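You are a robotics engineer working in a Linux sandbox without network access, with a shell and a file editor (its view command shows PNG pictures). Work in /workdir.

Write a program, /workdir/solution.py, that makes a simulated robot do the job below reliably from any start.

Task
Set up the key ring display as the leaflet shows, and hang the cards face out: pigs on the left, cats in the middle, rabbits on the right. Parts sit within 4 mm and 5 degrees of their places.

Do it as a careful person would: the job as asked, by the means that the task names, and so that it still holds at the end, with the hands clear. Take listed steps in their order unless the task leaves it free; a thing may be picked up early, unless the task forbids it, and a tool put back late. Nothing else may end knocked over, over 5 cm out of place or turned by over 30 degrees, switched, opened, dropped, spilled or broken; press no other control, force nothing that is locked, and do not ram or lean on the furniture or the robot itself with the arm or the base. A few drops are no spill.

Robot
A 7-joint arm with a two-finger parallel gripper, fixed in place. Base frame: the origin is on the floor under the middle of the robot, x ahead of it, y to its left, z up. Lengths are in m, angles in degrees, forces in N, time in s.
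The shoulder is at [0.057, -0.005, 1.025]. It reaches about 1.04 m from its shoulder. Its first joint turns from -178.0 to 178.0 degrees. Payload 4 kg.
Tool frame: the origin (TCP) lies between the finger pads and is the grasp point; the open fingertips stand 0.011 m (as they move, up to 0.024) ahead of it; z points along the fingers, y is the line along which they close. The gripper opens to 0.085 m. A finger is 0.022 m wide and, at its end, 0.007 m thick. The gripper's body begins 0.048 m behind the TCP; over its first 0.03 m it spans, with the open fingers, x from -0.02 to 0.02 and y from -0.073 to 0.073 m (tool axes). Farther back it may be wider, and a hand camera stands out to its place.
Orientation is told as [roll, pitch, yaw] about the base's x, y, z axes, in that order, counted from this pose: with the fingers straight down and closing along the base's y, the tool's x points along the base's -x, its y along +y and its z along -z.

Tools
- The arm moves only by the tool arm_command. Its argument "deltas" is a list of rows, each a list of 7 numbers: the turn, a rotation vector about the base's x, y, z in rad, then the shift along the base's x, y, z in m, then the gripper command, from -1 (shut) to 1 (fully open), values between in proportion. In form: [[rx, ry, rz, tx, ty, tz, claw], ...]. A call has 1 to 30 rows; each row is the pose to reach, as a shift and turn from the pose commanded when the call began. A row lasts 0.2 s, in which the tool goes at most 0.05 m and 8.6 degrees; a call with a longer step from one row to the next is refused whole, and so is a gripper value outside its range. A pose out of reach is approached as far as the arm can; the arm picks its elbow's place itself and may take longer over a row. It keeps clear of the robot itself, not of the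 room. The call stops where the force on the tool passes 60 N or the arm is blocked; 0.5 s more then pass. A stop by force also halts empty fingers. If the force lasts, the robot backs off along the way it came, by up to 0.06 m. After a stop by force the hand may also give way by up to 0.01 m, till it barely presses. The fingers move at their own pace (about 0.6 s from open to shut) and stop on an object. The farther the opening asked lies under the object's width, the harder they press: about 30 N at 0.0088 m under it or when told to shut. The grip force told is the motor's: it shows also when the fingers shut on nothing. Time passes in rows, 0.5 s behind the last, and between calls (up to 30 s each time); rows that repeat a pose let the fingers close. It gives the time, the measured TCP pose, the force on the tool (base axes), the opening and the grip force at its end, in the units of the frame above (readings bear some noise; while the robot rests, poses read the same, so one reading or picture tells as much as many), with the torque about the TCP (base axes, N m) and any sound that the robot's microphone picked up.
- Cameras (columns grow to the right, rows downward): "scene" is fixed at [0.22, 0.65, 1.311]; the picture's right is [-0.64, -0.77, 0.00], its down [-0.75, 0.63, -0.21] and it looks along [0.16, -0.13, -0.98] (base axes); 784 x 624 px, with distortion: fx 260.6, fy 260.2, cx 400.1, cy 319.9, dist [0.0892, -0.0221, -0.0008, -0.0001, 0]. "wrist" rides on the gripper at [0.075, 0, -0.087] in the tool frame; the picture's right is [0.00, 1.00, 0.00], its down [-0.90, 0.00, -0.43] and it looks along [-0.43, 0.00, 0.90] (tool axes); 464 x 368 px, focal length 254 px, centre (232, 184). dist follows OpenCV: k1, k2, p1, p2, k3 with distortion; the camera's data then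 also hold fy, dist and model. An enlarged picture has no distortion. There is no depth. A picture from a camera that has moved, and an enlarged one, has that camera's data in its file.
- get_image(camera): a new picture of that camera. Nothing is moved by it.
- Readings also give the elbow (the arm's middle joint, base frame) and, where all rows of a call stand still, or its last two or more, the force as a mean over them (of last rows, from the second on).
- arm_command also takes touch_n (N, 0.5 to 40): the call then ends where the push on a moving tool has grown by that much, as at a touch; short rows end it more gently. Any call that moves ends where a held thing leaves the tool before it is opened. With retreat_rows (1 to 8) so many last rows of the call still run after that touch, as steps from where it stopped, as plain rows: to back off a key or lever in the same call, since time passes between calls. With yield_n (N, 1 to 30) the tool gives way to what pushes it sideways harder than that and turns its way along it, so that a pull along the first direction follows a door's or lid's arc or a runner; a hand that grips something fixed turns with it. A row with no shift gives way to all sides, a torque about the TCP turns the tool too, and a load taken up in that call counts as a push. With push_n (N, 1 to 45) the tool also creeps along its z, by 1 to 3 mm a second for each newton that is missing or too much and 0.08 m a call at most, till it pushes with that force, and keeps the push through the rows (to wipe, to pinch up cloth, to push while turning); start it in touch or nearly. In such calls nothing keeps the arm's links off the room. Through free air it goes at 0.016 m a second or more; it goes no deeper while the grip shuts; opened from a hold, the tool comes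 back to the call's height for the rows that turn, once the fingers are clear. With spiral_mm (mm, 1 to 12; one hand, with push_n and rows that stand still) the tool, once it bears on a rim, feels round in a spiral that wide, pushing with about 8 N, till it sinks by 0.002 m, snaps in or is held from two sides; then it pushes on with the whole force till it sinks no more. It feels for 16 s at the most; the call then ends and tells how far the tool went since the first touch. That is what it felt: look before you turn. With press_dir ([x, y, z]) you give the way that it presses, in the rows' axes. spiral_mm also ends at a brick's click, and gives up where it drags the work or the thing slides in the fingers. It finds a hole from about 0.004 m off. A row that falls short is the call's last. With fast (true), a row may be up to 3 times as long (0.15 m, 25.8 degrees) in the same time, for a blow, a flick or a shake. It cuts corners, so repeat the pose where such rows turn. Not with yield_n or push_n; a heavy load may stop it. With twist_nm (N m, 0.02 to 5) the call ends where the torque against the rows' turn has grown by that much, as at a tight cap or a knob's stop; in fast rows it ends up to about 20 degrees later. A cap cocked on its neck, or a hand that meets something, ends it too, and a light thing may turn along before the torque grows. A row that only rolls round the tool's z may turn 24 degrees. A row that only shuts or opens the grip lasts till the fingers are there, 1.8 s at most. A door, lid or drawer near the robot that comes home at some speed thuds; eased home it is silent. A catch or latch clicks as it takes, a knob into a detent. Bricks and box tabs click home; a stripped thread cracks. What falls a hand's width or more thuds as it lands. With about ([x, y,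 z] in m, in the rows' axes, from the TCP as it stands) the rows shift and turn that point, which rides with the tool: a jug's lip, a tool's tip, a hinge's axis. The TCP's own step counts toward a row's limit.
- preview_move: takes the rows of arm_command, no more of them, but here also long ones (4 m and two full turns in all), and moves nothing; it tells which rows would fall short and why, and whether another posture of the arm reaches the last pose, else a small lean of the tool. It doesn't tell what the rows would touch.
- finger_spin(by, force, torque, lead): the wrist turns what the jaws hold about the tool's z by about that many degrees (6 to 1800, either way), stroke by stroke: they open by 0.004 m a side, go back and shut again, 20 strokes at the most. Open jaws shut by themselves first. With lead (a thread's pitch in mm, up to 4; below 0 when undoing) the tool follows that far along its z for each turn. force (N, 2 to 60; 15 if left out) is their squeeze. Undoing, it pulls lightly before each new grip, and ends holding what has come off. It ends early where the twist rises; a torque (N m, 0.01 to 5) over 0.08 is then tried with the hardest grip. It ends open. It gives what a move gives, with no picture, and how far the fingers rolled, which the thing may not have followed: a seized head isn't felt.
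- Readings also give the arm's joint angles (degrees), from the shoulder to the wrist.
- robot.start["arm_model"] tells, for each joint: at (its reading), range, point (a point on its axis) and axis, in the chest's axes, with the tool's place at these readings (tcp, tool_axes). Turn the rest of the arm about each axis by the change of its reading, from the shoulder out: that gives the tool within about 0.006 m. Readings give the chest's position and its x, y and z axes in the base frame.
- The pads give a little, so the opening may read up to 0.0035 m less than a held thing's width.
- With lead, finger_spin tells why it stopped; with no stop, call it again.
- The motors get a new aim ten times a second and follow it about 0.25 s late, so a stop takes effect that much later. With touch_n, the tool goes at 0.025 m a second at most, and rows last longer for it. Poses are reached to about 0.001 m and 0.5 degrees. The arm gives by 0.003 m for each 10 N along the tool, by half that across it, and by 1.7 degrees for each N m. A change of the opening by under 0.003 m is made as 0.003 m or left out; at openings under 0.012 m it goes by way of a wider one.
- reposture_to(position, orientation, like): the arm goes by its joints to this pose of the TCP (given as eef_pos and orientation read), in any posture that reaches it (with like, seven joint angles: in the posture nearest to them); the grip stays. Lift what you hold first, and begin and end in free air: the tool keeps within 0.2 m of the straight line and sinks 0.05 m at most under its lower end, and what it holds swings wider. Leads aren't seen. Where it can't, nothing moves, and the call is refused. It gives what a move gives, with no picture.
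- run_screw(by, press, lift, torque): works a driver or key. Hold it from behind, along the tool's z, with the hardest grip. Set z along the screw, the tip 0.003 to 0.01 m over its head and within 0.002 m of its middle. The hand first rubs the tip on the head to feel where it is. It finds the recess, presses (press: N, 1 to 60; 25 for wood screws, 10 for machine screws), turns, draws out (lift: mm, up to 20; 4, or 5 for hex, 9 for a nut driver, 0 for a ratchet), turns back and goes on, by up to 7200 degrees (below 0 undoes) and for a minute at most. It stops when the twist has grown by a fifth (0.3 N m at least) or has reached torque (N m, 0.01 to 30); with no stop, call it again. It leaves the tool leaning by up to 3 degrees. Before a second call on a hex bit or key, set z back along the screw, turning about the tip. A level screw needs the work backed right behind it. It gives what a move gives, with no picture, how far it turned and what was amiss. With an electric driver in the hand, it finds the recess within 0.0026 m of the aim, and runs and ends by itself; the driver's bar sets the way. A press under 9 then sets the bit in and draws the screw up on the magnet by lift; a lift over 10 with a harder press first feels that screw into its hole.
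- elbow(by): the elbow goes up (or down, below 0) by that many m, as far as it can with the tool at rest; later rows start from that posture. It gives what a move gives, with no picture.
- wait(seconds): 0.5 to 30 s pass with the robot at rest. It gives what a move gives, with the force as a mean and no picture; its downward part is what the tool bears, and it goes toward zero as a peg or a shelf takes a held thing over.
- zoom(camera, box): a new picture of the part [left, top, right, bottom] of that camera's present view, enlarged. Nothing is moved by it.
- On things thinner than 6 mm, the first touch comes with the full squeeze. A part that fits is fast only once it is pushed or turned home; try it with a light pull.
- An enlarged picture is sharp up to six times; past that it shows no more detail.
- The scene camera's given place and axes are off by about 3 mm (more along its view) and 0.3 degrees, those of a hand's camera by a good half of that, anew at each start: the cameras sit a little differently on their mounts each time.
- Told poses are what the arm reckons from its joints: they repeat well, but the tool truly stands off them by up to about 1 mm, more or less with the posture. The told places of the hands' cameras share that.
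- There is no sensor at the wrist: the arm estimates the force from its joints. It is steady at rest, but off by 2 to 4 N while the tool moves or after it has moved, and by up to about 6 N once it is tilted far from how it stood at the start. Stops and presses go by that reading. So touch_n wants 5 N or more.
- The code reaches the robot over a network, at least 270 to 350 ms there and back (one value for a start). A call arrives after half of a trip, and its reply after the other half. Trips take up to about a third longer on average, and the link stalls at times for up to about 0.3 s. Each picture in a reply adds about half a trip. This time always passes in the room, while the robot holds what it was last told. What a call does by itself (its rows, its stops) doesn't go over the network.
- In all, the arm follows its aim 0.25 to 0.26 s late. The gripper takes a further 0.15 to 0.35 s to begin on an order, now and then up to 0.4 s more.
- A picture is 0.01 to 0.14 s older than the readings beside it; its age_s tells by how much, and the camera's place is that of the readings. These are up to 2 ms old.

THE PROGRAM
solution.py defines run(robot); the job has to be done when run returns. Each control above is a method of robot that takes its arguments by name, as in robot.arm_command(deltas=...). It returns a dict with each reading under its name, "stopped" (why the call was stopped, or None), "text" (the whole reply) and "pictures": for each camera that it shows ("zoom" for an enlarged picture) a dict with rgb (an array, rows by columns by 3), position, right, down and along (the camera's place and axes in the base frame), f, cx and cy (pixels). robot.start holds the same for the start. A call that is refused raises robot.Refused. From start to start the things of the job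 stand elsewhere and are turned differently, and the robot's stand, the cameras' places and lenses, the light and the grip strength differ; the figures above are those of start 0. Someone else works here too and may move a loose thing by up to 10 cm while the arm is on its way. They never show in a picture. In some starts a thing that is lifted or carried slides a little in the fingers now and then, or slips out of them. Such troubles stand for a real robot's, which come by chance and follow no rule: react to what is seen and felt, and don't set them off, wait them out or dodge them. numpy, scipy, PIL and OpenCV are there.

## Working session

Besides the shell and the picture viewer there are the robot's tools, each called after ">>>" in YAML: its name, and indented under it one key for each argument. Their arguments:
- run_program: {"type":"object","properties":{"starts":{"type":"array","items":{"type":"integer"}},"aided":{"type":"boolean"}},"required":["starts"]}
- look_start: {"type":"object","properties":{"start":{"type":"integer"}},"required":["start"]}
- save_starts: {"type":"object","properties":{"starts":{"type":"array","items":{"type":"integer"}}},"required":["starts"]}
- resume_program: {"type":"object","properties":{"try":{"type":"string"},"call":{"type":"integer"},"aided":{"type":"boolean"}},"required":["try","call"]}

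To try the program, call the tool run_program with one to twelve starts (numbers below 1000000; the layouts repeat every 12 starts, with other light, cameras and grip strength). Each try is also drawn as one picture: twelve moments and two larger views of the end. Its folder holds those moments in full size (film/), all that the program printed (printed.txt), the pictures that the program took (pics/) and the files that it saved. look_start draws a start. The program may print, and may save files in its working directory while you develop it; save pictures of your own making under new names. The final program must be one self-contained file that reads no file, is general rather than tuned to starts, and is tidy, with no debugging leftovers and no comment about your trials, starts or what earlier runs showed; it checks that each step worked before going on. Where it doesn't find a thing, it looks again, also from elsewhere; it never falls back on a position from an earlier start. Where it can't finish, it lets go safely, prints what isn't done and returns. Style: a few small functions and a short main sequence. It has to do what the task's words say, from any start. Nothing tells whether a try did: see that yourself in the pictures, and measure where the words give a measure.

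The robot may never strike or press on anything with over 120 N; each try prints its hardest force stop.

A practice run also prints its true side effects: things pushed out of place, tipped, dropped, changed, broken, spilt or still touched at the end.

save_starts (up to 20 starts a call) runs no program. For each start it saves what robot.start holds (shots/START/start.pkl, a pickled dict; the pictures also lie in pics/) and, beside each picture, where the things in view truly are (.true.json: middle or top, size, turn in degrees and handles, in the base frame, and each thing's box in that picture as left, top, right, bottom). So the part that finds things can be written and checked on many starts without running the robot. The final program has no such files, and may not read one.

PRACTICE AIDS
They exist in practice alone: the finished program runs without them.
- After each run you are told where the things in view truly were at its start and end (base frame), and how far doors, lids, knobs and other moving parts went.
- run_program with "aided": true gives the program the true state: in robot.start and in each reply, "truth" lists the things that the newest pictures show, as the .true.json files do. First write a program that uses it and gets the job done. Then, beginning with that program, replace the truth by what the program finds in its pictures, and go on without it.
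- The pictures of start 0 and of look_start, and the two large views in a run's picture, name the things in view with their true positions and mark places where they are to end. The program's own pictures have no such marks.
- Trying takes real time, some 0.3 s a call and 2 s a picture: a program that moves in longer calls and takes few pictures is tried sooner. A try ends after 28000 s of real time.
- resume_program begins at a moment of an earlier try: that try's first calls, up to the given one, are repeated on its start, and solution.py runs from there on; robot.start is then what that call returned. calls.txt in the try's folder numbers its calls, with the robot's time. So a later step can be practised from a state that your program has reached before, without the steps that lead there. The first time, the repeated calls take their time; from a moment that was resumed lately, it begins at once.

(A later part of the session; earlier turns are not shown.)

```bash
cd /workdir; cat src/i_plan.py
```

```text
# ---------------------------------------------------------------- places

@dataclass(eq=False)
class Place:
    """A pose for a part: the way out of it, how deep the part is in, the mouths (holder, point) it goes into, and how
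    it sags once let go. As drawn, it is told in the axes of its base, and a holder is the place of an earlier part."""
    kind: Kind
    pose: np.ndarray
    out: np.ndarray = field(default_factory=Z.copy)
    depth: float = 0.0
    mouths: list = field(default_factory=list)
    base: Kind = PLINTH
    drawn: "Place" = None
    risk: float = 0.0
    sag: np.ndarray = field(default_factory=EYE.copy)

    @property
    def rest(self):
        return self.pose @ self.sag

    def points(self):
        return np.array([origin(holder.pose @ shift(point)) for holder, point in self.mouths])

    def way(self, *gaps):
        """Poses of the part when it is out of the mouth by these gaps."""
        return shift((self.depth + np.array(gaps))[:, None] * self.out) @ self.pose

    def turned_like(self, T):
        """Of the poses that are the same as this one, the nearest to T."""
        poses = self.pose @ self.kind.same
        return poses[apart(poses, T)[1].argmin()]

    def has(self, thing, roughly=False):
        distance, angle = (8 * MM, 15) if roughly or self.kind in CARDS else (5 * MM, 9)
        off, askew = apart(self.rest @ self.kind.same, thing.pose)
        return thing.kind is self.kind and ((off < distance) & (askew < angle + 7.5 * (len(self.kind.same) > 1))).any()


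def sagging(out=0.0, aside=0.0):
    """How a peg lies in its hole: the lower the more mm it is out, and so many degrees aside."""
    return at(y=-0.4, z=-13) @ turn(X, 6 + 1.5 * out) @ turn(Y, aside) @ at(z=13 + out)


def leaflet_steps():
    """The parts' places on the plinth in the leaflet's order; a mouth names the step that set its holder."""
    steps = [Place(PLINTH, EYE)]
    posts = [Place(POST, at(s * 110, 12.5, 102) @ turn(Z, 90 + 90 * s), Z, 24 * MM, [(steps[0], (s * 110, 12.5, 15))])
             for s in (-1, 1)]
    grooves = [(post, (s * 103, 12.5, 213)) for s, post in zip((-1, 1), posts)]
    panels = [Place(PANEL, at(0, 12.5, foot + 42), Z, (213 - foot) * MM, grooves) for foot in (15, 99)]
    steps += [*posts, *panels, Place(HEADER, at(0, 12.5, 209), Z, 30 * MM, grooves)]
    steps += [Place(FINIAL, at(s * 114.5, 12.5, 225.8), Z, 8.2 * MM, [(post, (s * 114.5, 12.5, 213))])
              for s, post in zip((-1, 1), posts)]
    for panel, height in zip(panels, (85, 169)):
        holes = at(np.array(COLUMNS), 5, height) @ turn(X, 78)
        pegs = [Place(PEG, hole @ at(z=13), hole[:3, 2], 12 * MM, [(panel, origin(hole) / MM)], sag=sagging()) for hole in holes]
        tips = [peg.rest @ at(z=25) @ turn(X, -4.7) for peg in pegs]
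        steps += pegs + [Place(kind, shift(origin(tip @ at(z=-21))) @ turn(X, 3) @ at(z=-26.3), tip[:3, 2], 22.8 * MM,
                               [(peg, origin(tip) / MM)], sag=at(z=-1)) for kind, peg, tip in zip(CARDS, pegs, tips)]
    return steps


def slots(kind):
    """The places for a kind of part in its holder."""
    holder, poses, depth = SLOTS[kind]
    top = origin(holder.shape.boxes[0])[2] * 2
    return [Place(kind, T, Z, depth * MM, [(Place(holder, EYE), (origin(T) * [1, 1, 0] + top * Z) / MM)], holder, risk=0.3)
            for T in poses]


SPOTS = products(at(x=np.arange(-400, 401, 25)), at(y=np.arange(-130, 131, 26)))
STEPS = leaflet_steps()
STORES = [place for kind in SLOTS for place in slots(kind)]


def located(bench, drawn):
    """A drawn place as its base now stands, moved to where its mouths have been seen."""
    base = level(bench.one(drawn.base).pose)
    place = replace(drawn, pose=base @ drawn.pose, out=base[:3, :3] @ drawn.out, mouths=[], drawn=drawn)
    holders = [bench.placed.get(earlier) if earlier.mouths else bench.one(earlier.kind) for earlier, _ in drawn.mouths]
    if holders and None not in holders:
        points = np.array([point for _, point in drawn.mouths]) * MM
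        place.mouths = [(holder, origin(inv(earlier.rest) @ shift(point)))
                        for holder, (earlier, _), point in zip(holders, drawn.mouths, points)]
        seen, points = place.points(), apply(base, points)
        twist = turn(Z, heading(seen[-1] - seen[0]) - heading(points[-1] - points[0]))
        place.pose = shift(seen.mean(0)) @ twist @ shift(-points.mean(0)) @ place.pose
    return place


def places_for(bench, kind, drawn):
    return [located(bench, place) for place in drawn if place.kind is kind and bench.all(place.base)]


def place_of(bench, thing):
    """Where a thing is, and how it comes out of there."""
    for place in places_for(bench, thing.kind, STEPS[1:] + STORES):
        sunk = (origin(thing.pose) - origin(place.pose)) @ place.out
        if -0.01 < sunk < place.depth and any(Place(thing.kind, shift(sunk * place.out) @ place.pose @ T).has(thing, True)
                                              for T in thing.kind.alike):
            upright = thing.pose[:3, :3] @ np.round(place.out @ thing.pose[:3, :3])
            return replace(place, pose=thing.pose, out=upright if place.out[2] > 0.9 else place.out, depth=place.depth - sunk)
    lifts = np.arange(25) * 0.01
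    clear = clearance(shift(lifts[:, None] * Z)[:, None] @ thing.boxes, bench.boxes(thing)) > -3 * MM
    return Place(thing.kind, thing.pose, depth=lifts[clear.argmax()])


def topples(kind, T):
    """Whether a thing that is let go on the board at this pose falls over: a card that leans back sinks onto its back."""
    return kind in CARDS and -0.9 < T[2, 1] < -0.2


def landing(kind, T, share=1.0):
    """Where a thing that is let go on the board comes to lie, or is after that share of its way there."""
    if not topples(kind, T):
        return T
    foot = T @ at(z=-38 * np.sign(T[2, 2]))
    return nudged(foot, share * step_between(foot, facing(np.cross(Z, T[:3, 0]), T[:3, 0], origin(foot)))) @ inv(foot) @ T


def rests(bench, thing, shunned=NO_BOXES):
    """Free places where a thing can be put down for a while: in its holder, or on the board."""
    kind, others = thing.kind, np.concatenate([bench.boxes(thing), shunned])
    places = [place for place in places_for(bench, kind, STORES * (kind not in CARDS))
              if clearance(place.pose @ kind.shape.boxes[None],
                           np.concatenate([bench.boxes(thing, place.mouths[0][0]), shunned]))[0] > 4 * MM]
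    spots = bench.frame @ SPOTS
    for (lie, risk), yaw in itertools.product(RESTING[kind], range(0, 360, 90)):
        lie = shift(-Z * lowest(kind.shape, lie)) @ turn(Z, yaw) @ lie
        bodies = (spots @ landing(kind, lie))[:, None] @ kind.shape.boxes
        on_board = within(bench.frame @ box(870, 320, 2000), apply(bodies[:, 0], CORNERS)).all(1)
        room = clearance(bodies, others, 0.06) * on_board
        worth = room - 0.1 * np.abs(norm((origin(spots) - SHOULDER)[:, :2], axis=1) - 0.5) + (room > 0.012)
        places += [Place(kind, spots[k] @ lie, risk=risk) for k in [worth.argmax()] if room[k] > 0.012]
    return places


# ---------------------------------------------------------------- grips

PLAY = 7 * MM
REGRIP = 1.0


@dataclass(eq=False)
class Grip:
    """A tool pose in a part's axes, the part's width between the fingers, and how poor a hold that is."""
    pose: np.ndarray
    width: float
    flaw: float


def grips(kind, width, closing, pinches, bite, flaw=0.0, lever=0.0, step=15, past=None):
    """Grips across a part from all round the closing axis, with the fingertips bite mm past each pinch point, or
    with their leading corner past mm behind the part's xz plane. A pinch far off the middle is poorer by lever."""
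    across = facing(np.roll(closing, 1), np.roll(closing, 2)) @ HALF_TURNS[[0] if len(kind.same) > 1 else [0, 3]]
    found = []
    for pinch, way in itertools.product(pinches, products(turn(closing, np.arange(0.0, 360, step)), across)):
        T = at(*pinch) @ way @ shift(Z * (bite * MM - fingertip(width * MM)))
        if past is not None:
            T = at(y=np.sign(way[1, 2] + 1e-6) * (past - 11 * abs(way[1, 0]))) @ T
        found.append(T)
    room = clearance(np.array(found)[:, None] @ hand_boxes(width * MM)[4:], kind.shape.boxes)
    return [Grip(T, width * MM, flaw + lever * norm(origin(T @ shift(Z * 0.012)))) for T, free in zip(found, room) if free > 0]


def along(axis, values, base=(0, 0, 0)):
    return [np.array(base) + axis * value for value in values]


def card_grips(kind):
    return (grips(kind, 46, X, along(Z, (-22, -8, 6, 20)), 0, 0.8, 5, past=1.4)
            + grips(kind, 46, X, along(Z, (-22, -8, 6, 20)), 0, 0.3, 5, past=4.5)
            + grips(kind, 46, X, along(Z, (-20, -5, 10, 22)), 0, 0.0, 5, past=8)
            + grips(kind, 76, Z, along(X, (-8, 8)), 0, 2.0, past=1.4) + grips(kind, 76, Z, along(X, (-8, 8)), 0, 1.5, past=5)
            + grips(kind, 2.3, Y, along(X, (-12, 0, 12), 28 * Z), 4, 1.0, step=30))


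GRIPS = {
    POST: (grips(POST, 30, Y, along(Z, (-90, -45, 0, 25, 50, 75, 95)), 8, 0, 12)
           + grips(POST, 30, X, along(Z, (-90, 0, 50, 95)), 8, 1, 12)),
    PANEL: (grips(PANEL, 15, Y, along(X, range(-60, 61, 15), 28 * Z), 6, 0, 12, step=10)
            + grips(PANEL, 84, Z, along(X, range(-60, 61, 30)), 0, 4, 12, past=5)),
    HEADER: (grips(HEADER, 15, Y, [(x, 0, z) for x in range(-75, 76, 25) for z in (-12, 12)], 6, 0, 12)
             + grips(HEADER, 52, Z, along(X, range(-90, 91, 30)), 0, 0.5, 12, past=6)
             + grips(HEADER, 52, Z, along(X, range(-60, 61, 30)), 0, 1.5, 12, past=2.5)),
    FINIAL: (grips(FINIAL, 21.2, Y, [(0, 0, 0)], 6) + grips(FINIAL, 21.2, Y, [(0, 0, 3)], 6.5, 0.4)
             + grips(FINIAL, 35.2, Z, along(X, (-5, 0, 5), -3.4 * Z), 7, 4, step=360)),
    PEG: (grips(PEG, 8, Y, along(Z, [17]), 1) + grips(PEG, 8, Y, along(Z, (0, 13)), 4, 3)
          + grips(PEG, 50, Z, along(X, (-8, 0, 8)), 3.5, 6, step=360)),
    **{kind: card_grips(kind) for kind in CARDS}}
# How a part may be put down on the board, and how risky that is.
RESTING = {POST: [(turn(Y, -90), 0), (EYE, 0.3)], FINIAL: [(FINIAL.lies[1], 1.5)], PEG: [(FRONT, 1.5)],
           PANEL: [(EYE, 1)], HEADER: [(EYE, 0.3), (turn(Y, 90), 1), (turn(Y, -90), 1)],
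           **{kind: list(zip(turn(X, np.array([104, -90, -18, -162])), (0.5, 0, 0.3, 0.5))) for kind in CARDS}}


@dataclass
class Handling:
    """How many mm under its width a thing is gripped and past its seat it is pressed, by how many mm the empty hand
    draws back and the thing is lifted out, and how far a look may correct its pose in the fingers (degrees about, and
    mm along: the way across the line of sight, the fingers' closing line, and the line of sight)."""
    squeeze: float = 9
    press: float = 3
    back: float = 70
    lift: float = 40
    doubt: tuple = (0.3, 0.4, 0.3, 1, 0.4, 1)


HANDLING = {PLINTH: Handling(), POST: Handling(), PANEL: Handling(), HEADER: Handling(),
            FINIAL: Handling(6, 2.5, doubt=(0.1, 0.05, 0.1, 0.8, 0.3, 0.15)), PEG: Handling(doubt=(0.3, 0.4, 0.3, 0.8, 0.3, 0.15)),
            **{kind: Handling(5, 0.3, 45, 26, (3, 0.4, 3, 1, 0.4, 1)) for kind in CARDS}}


def hand_way(place, tools):
    """For tool poses at a place: those with the empty hand drawn back, and those with the part lifted out."""
    handling = HANDLING[place.kind]
    back = tools[:, None] @ at(z=-handling.back * np.array([0, 0.2, 0.5, 1]))
    return back, place.way(0.01, handling.lift * MM) @ inv(place.pose) @ tools[:, None]


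@dataclass
class Options:
    """For each grip, its tool poses at a place; for each of those, the arm's postures and their costs (inf: not possible)."""
    tools: np.ndarray
    joints: np.ndarray
    costs: np.ndarray

    def best(self, near=None):
        """For each grip the least cost, and its tool pose and posture. Swinging from the postures near costs too."""
        costs = self.costs + (0 if near is None else swing(self.joints, np.reshape(near, (-1, 1, 1, 7))))
        pick = np.arange(len(costs)), *np.unravel_index(costs.reshape(len(costs), -1).argmin(1), costs.shape[1:])
        return costs[pick], self.tools[pick[:2]], self.joints[pick]


def hand_costs(bench, thing, place, tools, widths, placing):
    """How near the hand comes to other things with these tool poses at a place, as a cost (inf: it doesn't fit)."""
    sunk = min(clearance(place.pose @ place.kind.shape.boxes[None], bench.ground())[0], 0)
    ground, others = np.concatenate([shift(Z * sunk) @ bench.ground(), bench.frame @ WALLS, STAND]), bench.boxes(thing)
    fall = landing(place.kind, place.pose, np.linspace([0], [1], 7)) if placing and topples(place.kind, place.pose) else NO_BOXES
    around, cost = np.concatenate([others, products(fall, place.kind.shape.boxes)]), np.zeros(len(tools))
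    for width in np.unique(widths):
        these = np.flatnonzero(widths == width)
        back, lifted = hand_way(place, tools[these])
        for poses, opening, boxes, least in ((back[:, :1], width, ground, -1.2 * MM), (back, width + PLAY, around, 0.8 * MM),
                                             (lifted, width, others, 2 * MM), (back[:, :1], width + PLAY, ground, -1.2 * MM)):
            left = np.isfinite(cost[these])
            bodies = poses[left][:, :, None] @ hand_boxes(opening)
            room = clearance(bodies.reshape(-1, poses.shape[1] * bodies.shape[2], 4, 4), boxes, 6 * MM)
            cost[these[left]] += np.where(room < least, np.inf, (6 * MM - room) * (80 if boxes is ground else 150))
    return cost


def options(bench, camera, thing, place, choices, placing):
    """The ways of using each grip at a place. At the end of the reach a board may be taken with a lean of the
    hand, which it follows as the fingers close."""
    leans = np.array([0.0, -8, 8] if place.kind in (PANEL, HEADER) and not placing else [0.0])
    tools = products(place.pose, place.kind.same)[None, :, None] @ np.array([grip.pose for grip in choices])[:, None, None]
    tools = (tools @ at(z=10) @ turn(X, leans) @ at(z=-10)).reshape(-1, 4, 4)
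    widths, cost = np.repeat([[grip.width, grip.flaw / 2] for grip in choices], len(tools) // len(choices), 0).T
    cost += np.resize((10 if place.mouths else 2) * (leans != 0), len(cost))
    these = np.flatnonzero((norm(origin(tools @ shift(-HAND * Z)) - SHOULDER, axis=1) < 0.731) & (tools[:, 2, 2] < 0.1))
    cost[these] += hand_costs(bench, thing, place, tools[these], widths[these], placing)
    these = these[np.isfinite(cost[these])]
    for failure in bench.failures * bool(len(these)):
        distance, angle = apart(tools[these], failure)
        cost[these] += 1.5 * (distance < 0.015) * (angle < 18)
    joints, strain = np.zeros((len(tools), 2 * len(SWIVELS), 7)), np.full((len(tools), 2 * len(SWIVELS)), np.inf)
    if len(these):
        ends = np.concatenate([way[:, [-1, 0]] for way in hand_way(place, tools[these])], 1)
        joints[these], strain[these] = efforts(ends, bench.obstacles(thing))
    if placing and place.mouths:
        screens = bench.boxes(thing, part="screens")
        for k in np.flatnonzero(np.isfinite(strain).any(1)):
            cost[k] += blindness(camera, place, tools[k], widths[k], screens)
    return Options(*(table.reshape(len(choices), -1, *table.shape[1:]) for table in (tools, joints, cost[:, None] + strain)))


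def blindness(camera, place, tool, width, screens):
    """How poorly the camera will see the mouths of a place, and the end of the part that goes in."""
    mouths = place.points()
    lifted = place.way(0.015)[0] @ inv(place.pose) @ tool
    eye, ends = origin(lifted @ camera.lens), mouths + 0.015 * place.out
    slant = np.degrees(np.arccos(unit(eye - mouths) @ place.out))
    outside = (np.abs(camera.pixels(lifted, mouths) - camera.size / 2) > camera.size / 2 - 15).any(1)
    covered = hidden(eye, ends, lifted @ hand_screens(width)) | hidden(eye, mouths + 2 * MM * place.out, screens)
    return (2 * outside + covered + 0.04 * np.maximum(np.abs(slant - 45) - 15, 0)).mean()


def stages(bench, camera, thing, goals, between):
    """The cost of going on from each place (the goals first); and for each grip that of going on with it, and the
    arm's posture at the next place."""
    def best_at(place):
        return options(bench, camera, thing, place, GRIPS[thing.kind], True).best()[::2]

    arriving, postures = map(np.array, zip(*[best_at(place) for place in goals + between]))
    leaving = np.array([best_at(Place(thing.kind, landing(thing.kind, place.pose)))[0] if topples(thing.kind, place.pose) else costs
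                        for place, costs in zip(goals + between, arriving)])
    risks = np.array([place.risk for place in goals + between])
    further = risks + np.repeat([0, np.inf], [len(goals), len(between)])
    for _ in range(3):
        onward = (arriving + further[:, None]).min(0)
        further[len(goals):] = (risks + REGRIP + (leaving + onward).min(1))[len(goals):]
    onward = arriving + further[:, None]
    return further, onward.min(0), postures[onward.argmin(0), np.arange(onward.shape[1])]
```

```bash
cd /workdir; cat src/k_handle.py src/l_job.py
```

```text
# ---------------------------------------------------------------- handling

GOOD_ENOUGH = 5.0
LIGHT_SQUEEZE = 2.2 * MM
LOOSE = 2 * MM


class Handler:
    """Picks things up and puts them in their places."""

    def __init__(self, eyes):
        self.eyes, self.arm, self.camera, self.bench = eyes, eyes.arm, eyes.camera, eyes.bench
        self.width, self.misses = OPEN, {}

    def plan_pick(self, things, goals):
        """The thing, grip, tool pose and posture with which one of the things gets to a goal best, or None."""
        best = (np.inf, None)
        for with_rests in (False, True):
            for thing in things:
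                ways = options(self.bench, self.camera, thing, place_of(self.bench, thing), GRIPS[thing.kind], False)
                if ways.costs.min() < best[0]:
                    _, onward, postures = stages(self.bench, self.camera, thing, goals, rests(self.bench, thing) if with_rests else [])
                    costs, tools, joints = ways.best(postures)
                    k = (costs + onward).argmin()
                    best = min(best, (costs[k] + onward[k], (thing, GRIPS[thing.kind][k], tools[k], joints[k])), key=itemgetter(0))
            if best[0] < GOOD_ENOUGH:
                break
        return best[1]

    def plan_put(self, goals):
        """The best place to go on to with the held thing as it sits in the fingers, and the tool pose there.
        A doubtful thing does not go into the display."""
        thing, grip = self.arm.held, Grip(inv(self.arm.hold), self.width, 0)
        for with_rests in (False, True):
            between = rests(self.bench, thing) if with_rests else []
            costs, tools, _ = zip(*[options(self.bench, self.camera, thing, place, [grip], True).best(self.arm.joints)
                                    for place in goals + between])
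            costs = np.ravel(costs) + np.minimum(stages(self.bench, self.camera, thing, goals, between)[0], 50)
            costs[0] += np.inf if thing.doubtful and goals[0].drawn in STEPS else 0
            if costs.min() < GOOD_ENOUGH:
                break
        if np.isinf(costs.min()):
            raise Trouble(f"there is no place for the {thing.kind.shape.name} as it is held")
        return (goals + between)[costs.argmin()], tools[costs.argmin()][0]

    def pick(self, thing, grip, tool, posture):
        """Take a thing and lift it out. Nothing is taken where a close look shows that the grip won't do."""
        arm, bench = self.arm, self.bench
        (back,), (lifted,) = hand_way(place_of(bench, thing), tool[None])
        arm.fingers(grip.width + PLAY)
        arm.travel(back[-1], bench.obstacles(), [tool, lifted[-1]], posture)
        relative, views = inv(thing.pose) @ tool, []
        for mm in (0.7, 0.5) if self.eyes.check_store(thing) else (3, 1):
            if self.eyes.sight(thing, views, mm) > 8 * MM:
                return
            place, planned, tool = place_of(bench, thing), tool, thing.pose @ relative
            if np.isinf(hand_costs(bench, thing, place, tool[None], [grip.width], False)[0]):
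                bench.failures.append(planned)
                return
            tool = shift(-Z * min(self.misses.get(thing, 0), 3) * 0.6 * MM) @ tool
            arm.go(tool @ at(z=-28))
        if grip.width + PLAY > OPEN:
            tool = self.scoop(thing.pose, grip.width, tool)
        if not (arm.feel(tool, tool[:3, 2], 4 * MM) or apart(arm.tool, tool)[0] < 3 * MM) or not self.grasp(thing, grip):
            self.misses[thing] = self.misses.get(thing, 0) + 1
            self.withdraw(thing.kind)
            raise Trouble(f"the {thing.kind.shape.name} could not be taken")
        if arm.line(shift(place.out * (place.depth + HANDLING[thing.kind].lift * MM)) @ arm.tool, 8 * MM):
            raise Trouble(f"the {thing.kind.shape.name} did not come out")
        self.eyes.check_hold()

    def scoop(self, T, width, tool):
        """Get the fingers round a board at T that is nearly as wide as they open: lean the hand so that one finger
        goes down first, push the board flush with it, and let the other down. Gives the tool pose for the grip then."""
        inward, up = T[:3, 2] * np.copysign(1, T[2, 2]), T[:3, 1] * -np.sign(T[:3, 1] @ tool[:3, 2])
        edge = facing(up, np.cross(inward, up), origin(T) - inward * width / 2)
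        poses = [edge @ at(y=over, z=height) @ turn(X, lean) @ inv(edge) @ tool
                 for over, height, lean in ((-3, 20, 7), (-3, 7, 7), (2.5, 7, 7), (4, 7, 0), (4.3, 0, 0))]
        self.arm.go(poses[0])
        self.arm.follow(np.concatenate([straight(A, B, 2 * MM, 1) for A, B in zip(poses, poses[1:])]), touch_n=10)
        return poses[-1]

    def grasp(self, thing, grip):
        """Close the fingers on a thing. Gives whether they hold it."""
        self.width = grip.width
        self.arm.fingers(grip.width - HANDLING[thing.kind].squeeze * MM)
        if -4 * MM < self.arm.width - grip.width < 2.5 * MM and self.arm.reply["gripper_force"] > 2:
            seen = inv(self.arm.tool) @ Place(thing.kind, thing.pose).turned_like(self.arm.tool @ inv(grip.pose))
            thing.pose = self.arm.tool @ nudged(inv(grip.pose), step_between(inv(grip.pose), seen) * [0, 1, 0, 1, 0, 1])
            self.arm.gripped = self.arm.width
            self.arm.take(thing)
        return self.arm.held is thing

    def withdraw(self, kind, *first):
        """Go on through any poses given, let go, and draw the hand back, all without a pause."""
        arm, last = self.arm, first[-1] if first else self.arm.tool
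        poses = np.array([*first, last, last, last, *straight(last, last @ at(z=-HANDLING[kind].back), 8 * MM)])
        arm.held = None
        arm.rows(step_between(arm.tool, poses), np.where(np.arange(len(poses)) > len(first), self.width + PLAY, arm.asked))

    def tool_at(self, place, gap):
        """The tool pose with which the held thing is out of the mouth of a place by gap."""
        return shift((place.depth + gap) * place.out) @ place.turned_like(self.arm.tool @ self.arm.hold) @ inv(self.arm.hold)

    def short_of(self, place):
        """How far the held thing still has to go into a place."""
        return (origin(self.arm.tool @ self.arm.hold) - origin(place.pose)) @ place.out

    def lower(self, place, aside):
        """Bring the held thing into a place, feeling its way. Gives whether it got there."""
        legs = [(-5 * MM, MM)] * (place.depth > 0.012) + [(4 * MM - place.depth, 4 * MM)] * (not 0 < place.depth <= 0.012)
        legs += [(-place.depth - HANDLING[place.kind].press * MM, MM)]
        all(self.arm.feel(shift(aside) @ self.tool_at(place, gap), -place.out, 1.2 * pace) for gap, pace in legs)
        return self.short_of(place) < (min(0.45 * place.depth, 5 * MM) if place.mouths else 0.03)

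    def slide(self, place, aside):
        """Let the held panel down its grooves, with a light grip that keeps it from jamming. Gives whether it got so
        near its seat that it will sink there by itself."""
        entered = self.arm.feel(shift(aside) @ self.tool_at(place, -14 * MM), -place.out, 1.8 * MM)
        if self.eyes.check_hold() < 3 * MM and entered:
            self.arm.fingers(self.width - 3 * MM)
            self.arm.feel(shift(aside) @ self.tool_at(place, -place.depth - 3 * MM), -place.out, 3 * MM, 9)
        return self.short_of(place) < 0.02

    def on_rim(self, place, stood):
        """Whether the held peg has stayed out of its hole, and pushed the display from where it stood."""
        self.eyes.follow_place(place)
        FITLOG(None, 'push left %.1f yield %.1f' % (self.short_of(place) / MM, (stood - origin(place.pose)) @ place.out / MM), *[0] * 5)
        return (stood - origin(place.pose)) @ place.out > 1.1 * MM or self.short_of(place) > 9.2 * MM

    def wiggle(self, place):
        """Circle with the held peg against the rim of its hole, widest the way that the camera judges worst."""
        closing, share = self.arm.tool[:3, 1], np.linspace([0], [1], 17)[1:]
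        circles = 2.4 * np.sin(4 * np.pi * share) * unit(np.cross(closing, place.out)) + np.cos(4 * np.pi * share) * closing
        self.arm.follow(shift(np.sin(np.pi * share) ** 0.5 * circles * MM) @ self.arm.tool)

    def push(self, place, aside):
        """Start the held peg in its hole, with a light grip that lets it turn into line. The display gives way before
        the arm feels it, so the camera tells whether the peg has gone in."""
        started = shift(aside) @ self.tool_at(place, -4 * MM)
        self.arm.fingers(self.width - LIGHT_SQUEEZE)
        self.eyes.follow_place(place)
        stood = origin(place.pose)
        self.arm.line(started, 2 * MM, touch_n=12)
        if self.on_rim(place, stood):
            self.wiggle(place)
            return not self.on_rim(place, stood)
        return True

    def way_home(self, place, tool, left):
        """Tool poses that push a peg on by what is left of its way, and a little more."""
        return straight(tool, shift(-(left + MM) * place.out) @ tool, 2.5 * MM)

    def reseat(self, step):
        """Take a peg that has worked loose by its tip, raise that into line with the hole, and push it home again."""
        arm, peg, place = self.arm, self.bench.placed[step], located(self.bench, step)
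        costs, tools, _ = options(self.bench, self.camera, peg, place, GRIPS[PEG], True).best()
        if np.isinf(costs.min()):
            raise Trouble("a loose peg can't be reached")
        self.width, relative = GRIPS[PEG][costs.argmin()].width, inv(place.pose) @ tools[costs.argmin()]
        arm.fingers(self.width + PLAY)
        arm.travel(place.pose @ relative @ at(z=-40), self.eyes.obstacles(), [place.pose @ relative])
        self.eyes.follow_place(place)
        if (out := self.eyes.gauge(peg, place)) is None:
            return
        arm.go(shift(origin(peg.pose @ at(z=25)) - origin(place.pose @ at(z=25))) @ place.pose @ relative, 8 * MM)
        arm.fingers(self.width - LIGHT_SQUEEZE)
        in_line = place.pose @ at(y=-1, z=out / MM) @ relative
        self.withdraw(PEG, *straight(arm.tool, in_line, 2.5 * MM), *self.way_home(place, in_line, out))
        peg.pose = place.rest

    def firm_pegs(self):
        """Push home the pegs that two looks show to be well out: one that has just been seen so, and those under
        cards, which creep out while the display is leant on."""
        placed = self.bench.placed
        suspects = [step for step in placed if step.kind is PEG and apart(placed[step].pose, located(self.bench, step).rest)[0] > LOOSE]
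        first = self.eyes.looseness(suspects + [step.mouths[0][0] for step in placed if step.kind in CARDS])
        second = self.eyes.looseness([step for step in first if first[step] > LOOSE])
        for step in second:
            if first[step] + second[step] > 2 * LOOSE:
                self.reseat(step)

    def insert(self, place, miss):
        """Try to bring the held thing into a place and let it go there, aiming so far to the side that the camera
        judges worst. Gives whether it went in."""
        aside = miss * unit(np.cross(self.arm.tool[:3, 1], place.out) + 0.25 * rng.normal(size=3))
        aside -= (aside @ place.out) * place.out
        if place.mouths:
            self.arm.go(shift(aside) @ self.tool_at(place, 9 * MM))
            self.eyes.check_hold()
            self.arm.go(shift(aside) @ self.tool_at(place, 4 * MM))
        firm, pushed = self.arm.asked, place.kind is PEG and place.drawn in STEPS
        if (self.push if pushed else self.slide if place.depth > 0.05 else self.lower)(place, aside):
            self.withdraw(place.kind, *self.way_home(place, self.arm.tool, self.short_of(place)) if pushed else [])
        elif self.arm.asked != firm:
            self.arm.fingers(firm)
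        return not self.arm.held

    def put(self, place, tool):
        """Set the held thing into a place. It stays in the hand where it has slid so that the way has to be planned anew."""
        arm, thing = self.arm, self.arm.held
        (back,), (lifted,) = hand_way(place, tool[None])
        arm.travel(lifted[-1], self.eyes.obstacles(), [tool, back[-1]])
        if self.eyes.check_hold() > 4 * MM:
            return
        for miss in np.array([0, 1.3, -1.3, 0.3, 2.6, -2.6] if place.mouths else [0]) * MM:
            self.eyes.check_mouths(place)
            if self.insert(place, miss):
                break
            arm.line(self.tool_at(place, HANDLING[thing.kind].lift * MM), 5 * MM)
        else:
            raise Trouble(f"the {thing.kind.shape.name} did not go in")
        self.eyes.check_seat(thing, place)

    @contextmanager
    def trying(self, tool):
        """Note the tool pose of a step that fails, so that another one is preferred from then on."""
        try:
            yield
        except Trouble as trouble:
            self.bench.failures += [tool] * (not isinstance(trouble, Slipped))
            raise

    def bring(self, things, goals):
        """Take one of the things to one of the goals, by way of rests if need be. Gives the thing, or None if none
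        can be gripped."""
        arm = self.arm
        for _ in range(16):
            if arm.held:
                things, (place, tool) = [arm.held], self.plan_put(goals)
                with self.trying(tool):
                    self.put(place, tool)
                if place in goals and not arm.held:
                    return things[0]
            else:
                for thing in things:
                    if thing.doubtful:
                        self.eyes.read(thing)
                plan = self.plan_pick(things, goals)
                if not plan:
                    return None
                with self.trying(plan[2]):
                    self.pick(*plan)
        raise Trouble(f"the {things[0].kind.shape.name} does not get to its place")

    def park(self, thing, shunned=NO_BOXES):
        """Put a thing out of the way. Gives whether that could be done."""
        places = rests(self.bench, thing, shunned)
        return bool(places and self.bring([thing], places))

    def set_down(self, thing):
        """Lower the held thing onto the freest spot of the board, however it sits in the fingers, and let go."""
        arm, bench = self.arm, self.bench
        tools = products(bench.frame @ SPOTS[::2], SPINS[::3], facing(-Z, X))
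        tools = shift(Z * (bench.frame[2, 3] - apply(tools[0] @ arm.boxes(), CORNERS)[..., 2].min())) @ tools
        worth = clearance(tools[:, None] @ arm.boxes(), bench.boxes(thing), 0.06) - 0.02 * efforts(tools[:, None])[1].min(1)
        worth -= 0.1 * norm(origin(tools) - origin(bench.frame), axis=1)
        for tool in tools[np.argsort(-worth)[:8]]:
            if arm.reach(shift(0.05 * Z) @ tool, self.eyes.obstacles(), [tool]):
                arm.feel(shift(-0.03 * Z) @ tool, -Z, 3 * MM)
                self.withdraw(thing.kind)
                bench.things.remove(thing)
                return

    def shove(self, thing, count=1500):
        """Draw a thing into the open with the shut fingertips pressed on it. Gives whether there is a way."""
        arm, bench = self.arm, self.bench
        points, areas = surface_of(thing, 999)
        points = points[unit(areas)[:, 2] > 0.6]
        if place_of(bench, thing).mouths or not len(points):
            return False
        tools = facing(rng.normal(size=(count, 3)) * 0.35 - Z, rng.normal(size=(count, 3)), rng.choice(points, count))
        moves = shift(rng.normal(size=(count, 1, 3)) * [0.05, 0.05, 0] * np.linspace([0], [1], 7))
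        tools = tools @ shift(-Z * fingertip(0))
        ways = np.concatenate([(tools @ at(z=-50))[:, None], moves @ tools[:, None]], 1)
        room = clearance((moves[:, :, None] @ thing.boxes).reshape(count * 7, -1, 4, 4), bench.boxes(thing), 0.05).reshape(count, -1)
        ends = origin(moves[:, -1] @ thing.pose)
        worth = room[:, -1] - 0.2 * norm(ends - origin(plinth_goal(bench) @ at(y=-100)), axis=1) - 0.3 * norm(origin(tools) - origin(thing.pose), axis=1)
        worth[(room.min(1) < min(room[0, 0], 0.01) - 2 * MM) | ~within(bench.frame @ box(1000, (-150, 300), 2000), ends)] = -np.inf
        worth[clearance((ways[:, :, None] @ hand_boxes(0)).reshape(count, -1, 4, 4), bench.boxes(thing)) < 2 * MM] = -np.inf
        worth -= 0.01 * efforts(ways[:, [0, 1, -1]], bench.obstacles(thing))[1].min(1)
        if np.isinf(worth.max()):
            return False
        above, first, *_, last = ways[worth.argmax()]
        arm.fingers(0)
        arm.travel(above, bench.obstacles(), [first, last])
        arm.feel(shift(-5 * MM * Z) @ first, unit(origin(first) - origin(above)), 3 * MM, 5)
        arm.line(shift(origin(last) - origin(first)) @ arm.tool, 5 * MM, push_n=5, press_dir=[0, 0, -1])
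        arm.line(arm.tool @ at(z=-50), 10 * MM)
        thing.pose = shift((origin(last) - origin(first)) / 2) @ thing.pose
        if not self.eyes.examine(thing):
            raise Trouble(f"the {thing.kind.shape.name} has gone astray")
        return True

    def loose(self, kinds=GRIPS):
        return [thing for thing in self.bench.things if thing.kind in kinds and thing not in self.bench.placed.values()]

    def free(self, things, goal):
        """Move away a loose neighbour that keeps the hand from these things or from their goal, or else shove one of them."""
        bench, bodies = self.bench, np.concatenate([all_boxes(things), goal.pose @ goal.kind.shape.boxes])
        zones = shift(np.array([origin(thing.pose) for thing in (*things, goal)])) @ box(160, 160, 400)
        others = [other for other in self.loose() if other not in things and clearance(other.boxes[None], zones)[0] < 0]
        others.sort(key=lambda other: clearance(other.boxes[None], bodies, 0.1)[0])
        everything, bench.things = bench.things, [thing for thing in bench.things if thing not in others]
        culprits = others if others and self.plan_pick(things, [goal]) else []
        bench.things = everything
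        if not (any(self.park(other, zones) for other in culprits) or any(map(self.shove, culprits + things))):
            raise Trouble(f"the {things[0].kind.shape.name} can't be reached")

    def carry_out(self, step):
        """Do one step of the leaflet."""
        for _ in range(6):
            things = self.loose([step.kind])
            if not things:
                raise Trouble(f"a {step.kind.shape.name} is not to be seen")
            goal = located(self.bench, step)
            done = self.bring(things, [goal])
            if done:
                self.bench.placed[step] = done
                return
            self.free(things, goal)
        raise Trouble(f"the {step.kind.shape.name} can't be reached")


# ---------------------------------------------------------------- setting the plinth

WALL = 29.3 * MM
WALL_GRIPS = products(at(np.array([-110, 110]), 42.8), facing(-Z, X), HALF_TURNS[::3], shift(-Z * fingertip(WALL)))


def plinth_goal(bench):
    """Between the holders, facing the robot, where the hand gets at the display from the front and from above."""
    return bench.frame @ at(0, origin(inv(bench.frame) @ shift(SHOULDER))[1] / MM + 545, 15)


def drag_ways(bench, count=300):
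    """Ways to slide the plinth to its goal, the best first: four poses each, and the loose things that are in the way."""
    plinth = bench.one(PLINTH)
    start = level(plinth.pose)
    whole = step_between(start, plinth_goal(bench)) * [0, 0, 1, 1, 1, 0]
    knots = whole * np.sort(np.append(rng.uniform(0, 1, (count, 2)), [[0, 1]] * count, 1))[..., None]
    knots[:, 1:3] += rng.normal(size=(count, 2, 6)) * rng.uniform(0, 1, (count, 1, 1)) * [0, 0, 0.5, 0.06, 0.08, 0]
    ways = nudged(start, np.linspace(knots[:, :-1], knots[:, 1:], 20, axis=2).reshape(count, -1, 6))
    bodies, others = ways @ PLINTH.shape.boxes[0], [thing for thing in bench.things if thing is not plinth]
    room = np.array([clearance(bodies, thing.boxes) for thing in others]).T
    hit = room < np.array([min(0.012, clearance(bodies[:1, :1], thing.boxes)[0] - MM) for thing in others])
    cost = np.abs(np.diff(knots, axis=1)).sum(1) @ [0, 0, 0.3, 1, 1, 0] + 8 * (0.03 - np.maximum(room, 0.012)).sum(1)
    cost += hit @ [1 if thing.kind in GRIPS else 100 for thing in others]
    overhang = np.abs(origin(inv(bench.frame) @ ways)[..., 1])
    cost += 100 * (overhang.max(1) > np.maximum(overhang[:, 0] + MM, 0.14))
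    return [(nudged(start, knots[k]), list(itertools.compress(others, hit[k]))) for k in np.argsort(cost) if cost[k] < 100]


def drag_plan(bench):
    """The best way for the plinth that the arm can follow: its poses, the grip, and what has to be cleared away first."""
    for knots, in_the_way in drag_ways(bench)[:40]:
        way = np.concatenate([knots[:1]] + [straight(A, B, 8 * MM, 3) for A, B in zip(knots, knots[1:])])
        tools = way[None, ::3] @ WALL_GRIPS[:, None]
        room = clearance((tools[:, :, None] @ hand_boxes(WALL + 0.012)).reshape(len(tools), -1, 4, 4),
                         bench.boxes(bench.one(PLINTH), *in_the_way))
        cost = efforts(tools)[1].min(1) + np.where(room > 4 * MM, 30 * (0.03 - room), np.inf)
        if cost.min() < 3:
            return way, WALL_GRIPS[cost.argmin()], in_the_way
    raise Trouble("there is no way for the plinth")


def drag(hands, way, grip):
    """Slide the plinth along a way by the back wall of one of its sockets."""
    arm, eyes, plinth = hands.arm, hands.eyes, hands.bench.one(PLINTH)
    arm.fingers(WALL + 0.012)
    arm.travel(way[0] @ grip @ at(z=-70), eyes.obstacles(), way[::6] @ grip)
    eyes.sight(plinth, [], 3)
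    if apart(plinth.pose, way[0])[0] > 8 * MM:
        return
    tools = level(plinth.pose) @ inv(way[0]) @ way @ grip
    arm.go(tools[0] @ at(z=-25))
    hands.width = WALL + 5 * MM
    if arm.feel(tools[0], -Z, 4 * MM) and hands.grasp(plinth, Grip(grip, WALL, 0)):
        arm.follow(tools[1:], touch_n=20)
    hands.withdraw(PLINTH)
    eyes.inspect(plinth, 8)


def set_plinth(hands):
    """Slide the bare plinth to where the display is to stand."""
    bench = hands.bench
    for _ in range(8):
        distance, angle = apart(level(bench.one(PLINTH).pose), plinth_goal(bench))
        if distance < 0.012 and angle < 4:
            return
        way, grip, in_the_way = drag_plan(bench)
        zone = np.concatenate([way[::4] @ box(310, 145, 60), [way[-1] @ box(340, (-100, 90), 60)]])
        if not in_the_way:
            drag(hands, way, grip)
        elif not (any(hands.park(thing, zone) for thing in in_the_way) or any(map(hands.shove, in_the_way))):
            raise Trouble("the plinth's way can't be cleared")
    raise Trouble("the plinth does not get to its place")


# ---------------------------------------------------------------- the job

def back_off(hands):
    """After a trouble: take the hand into free air, put down what it holds, and forget what has been lost."""
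    arm, bench = hands.arm, hands.bench
    for put_down in (hands.park, hands.set_down, hands.set_down):
        with suppress(Trouble, arm.robot.Refused):
            bench.things = [thing for thing in bench.things if not thing.lost]
            if (outside := arm.clear_of(arm.tool, hands.eyes.obstacles())) is not arm.tool:
                arm.line(outside, 4 * MM, touch_n=15)
            if arm.held:
                put_down(arm.held)


def undone(bench):
    return [step for step in STEPS if step not in bench.placed]


def run(robot):
    hands = Handler(Lookout(Arm(robot)))
    for _ in range(25):
        try:
            hands.eyes.look_over()
            if not undone(hands.bench):
                print("The display is set up.")
                return
            if len(hands.bench.placed) == 1:
                set_plinth(hands)
            for step in undone(hands.bench):
                hands.carry_out(step)
                hands.firm_pegs()
        except (Trouble, robot.Refused) as trouble:
            print("Trouble:", trouble)
            back_off(hands)
    print("Not done:", ", ".join(step.kind.shape.name for step in undone(hands.bench)))
```

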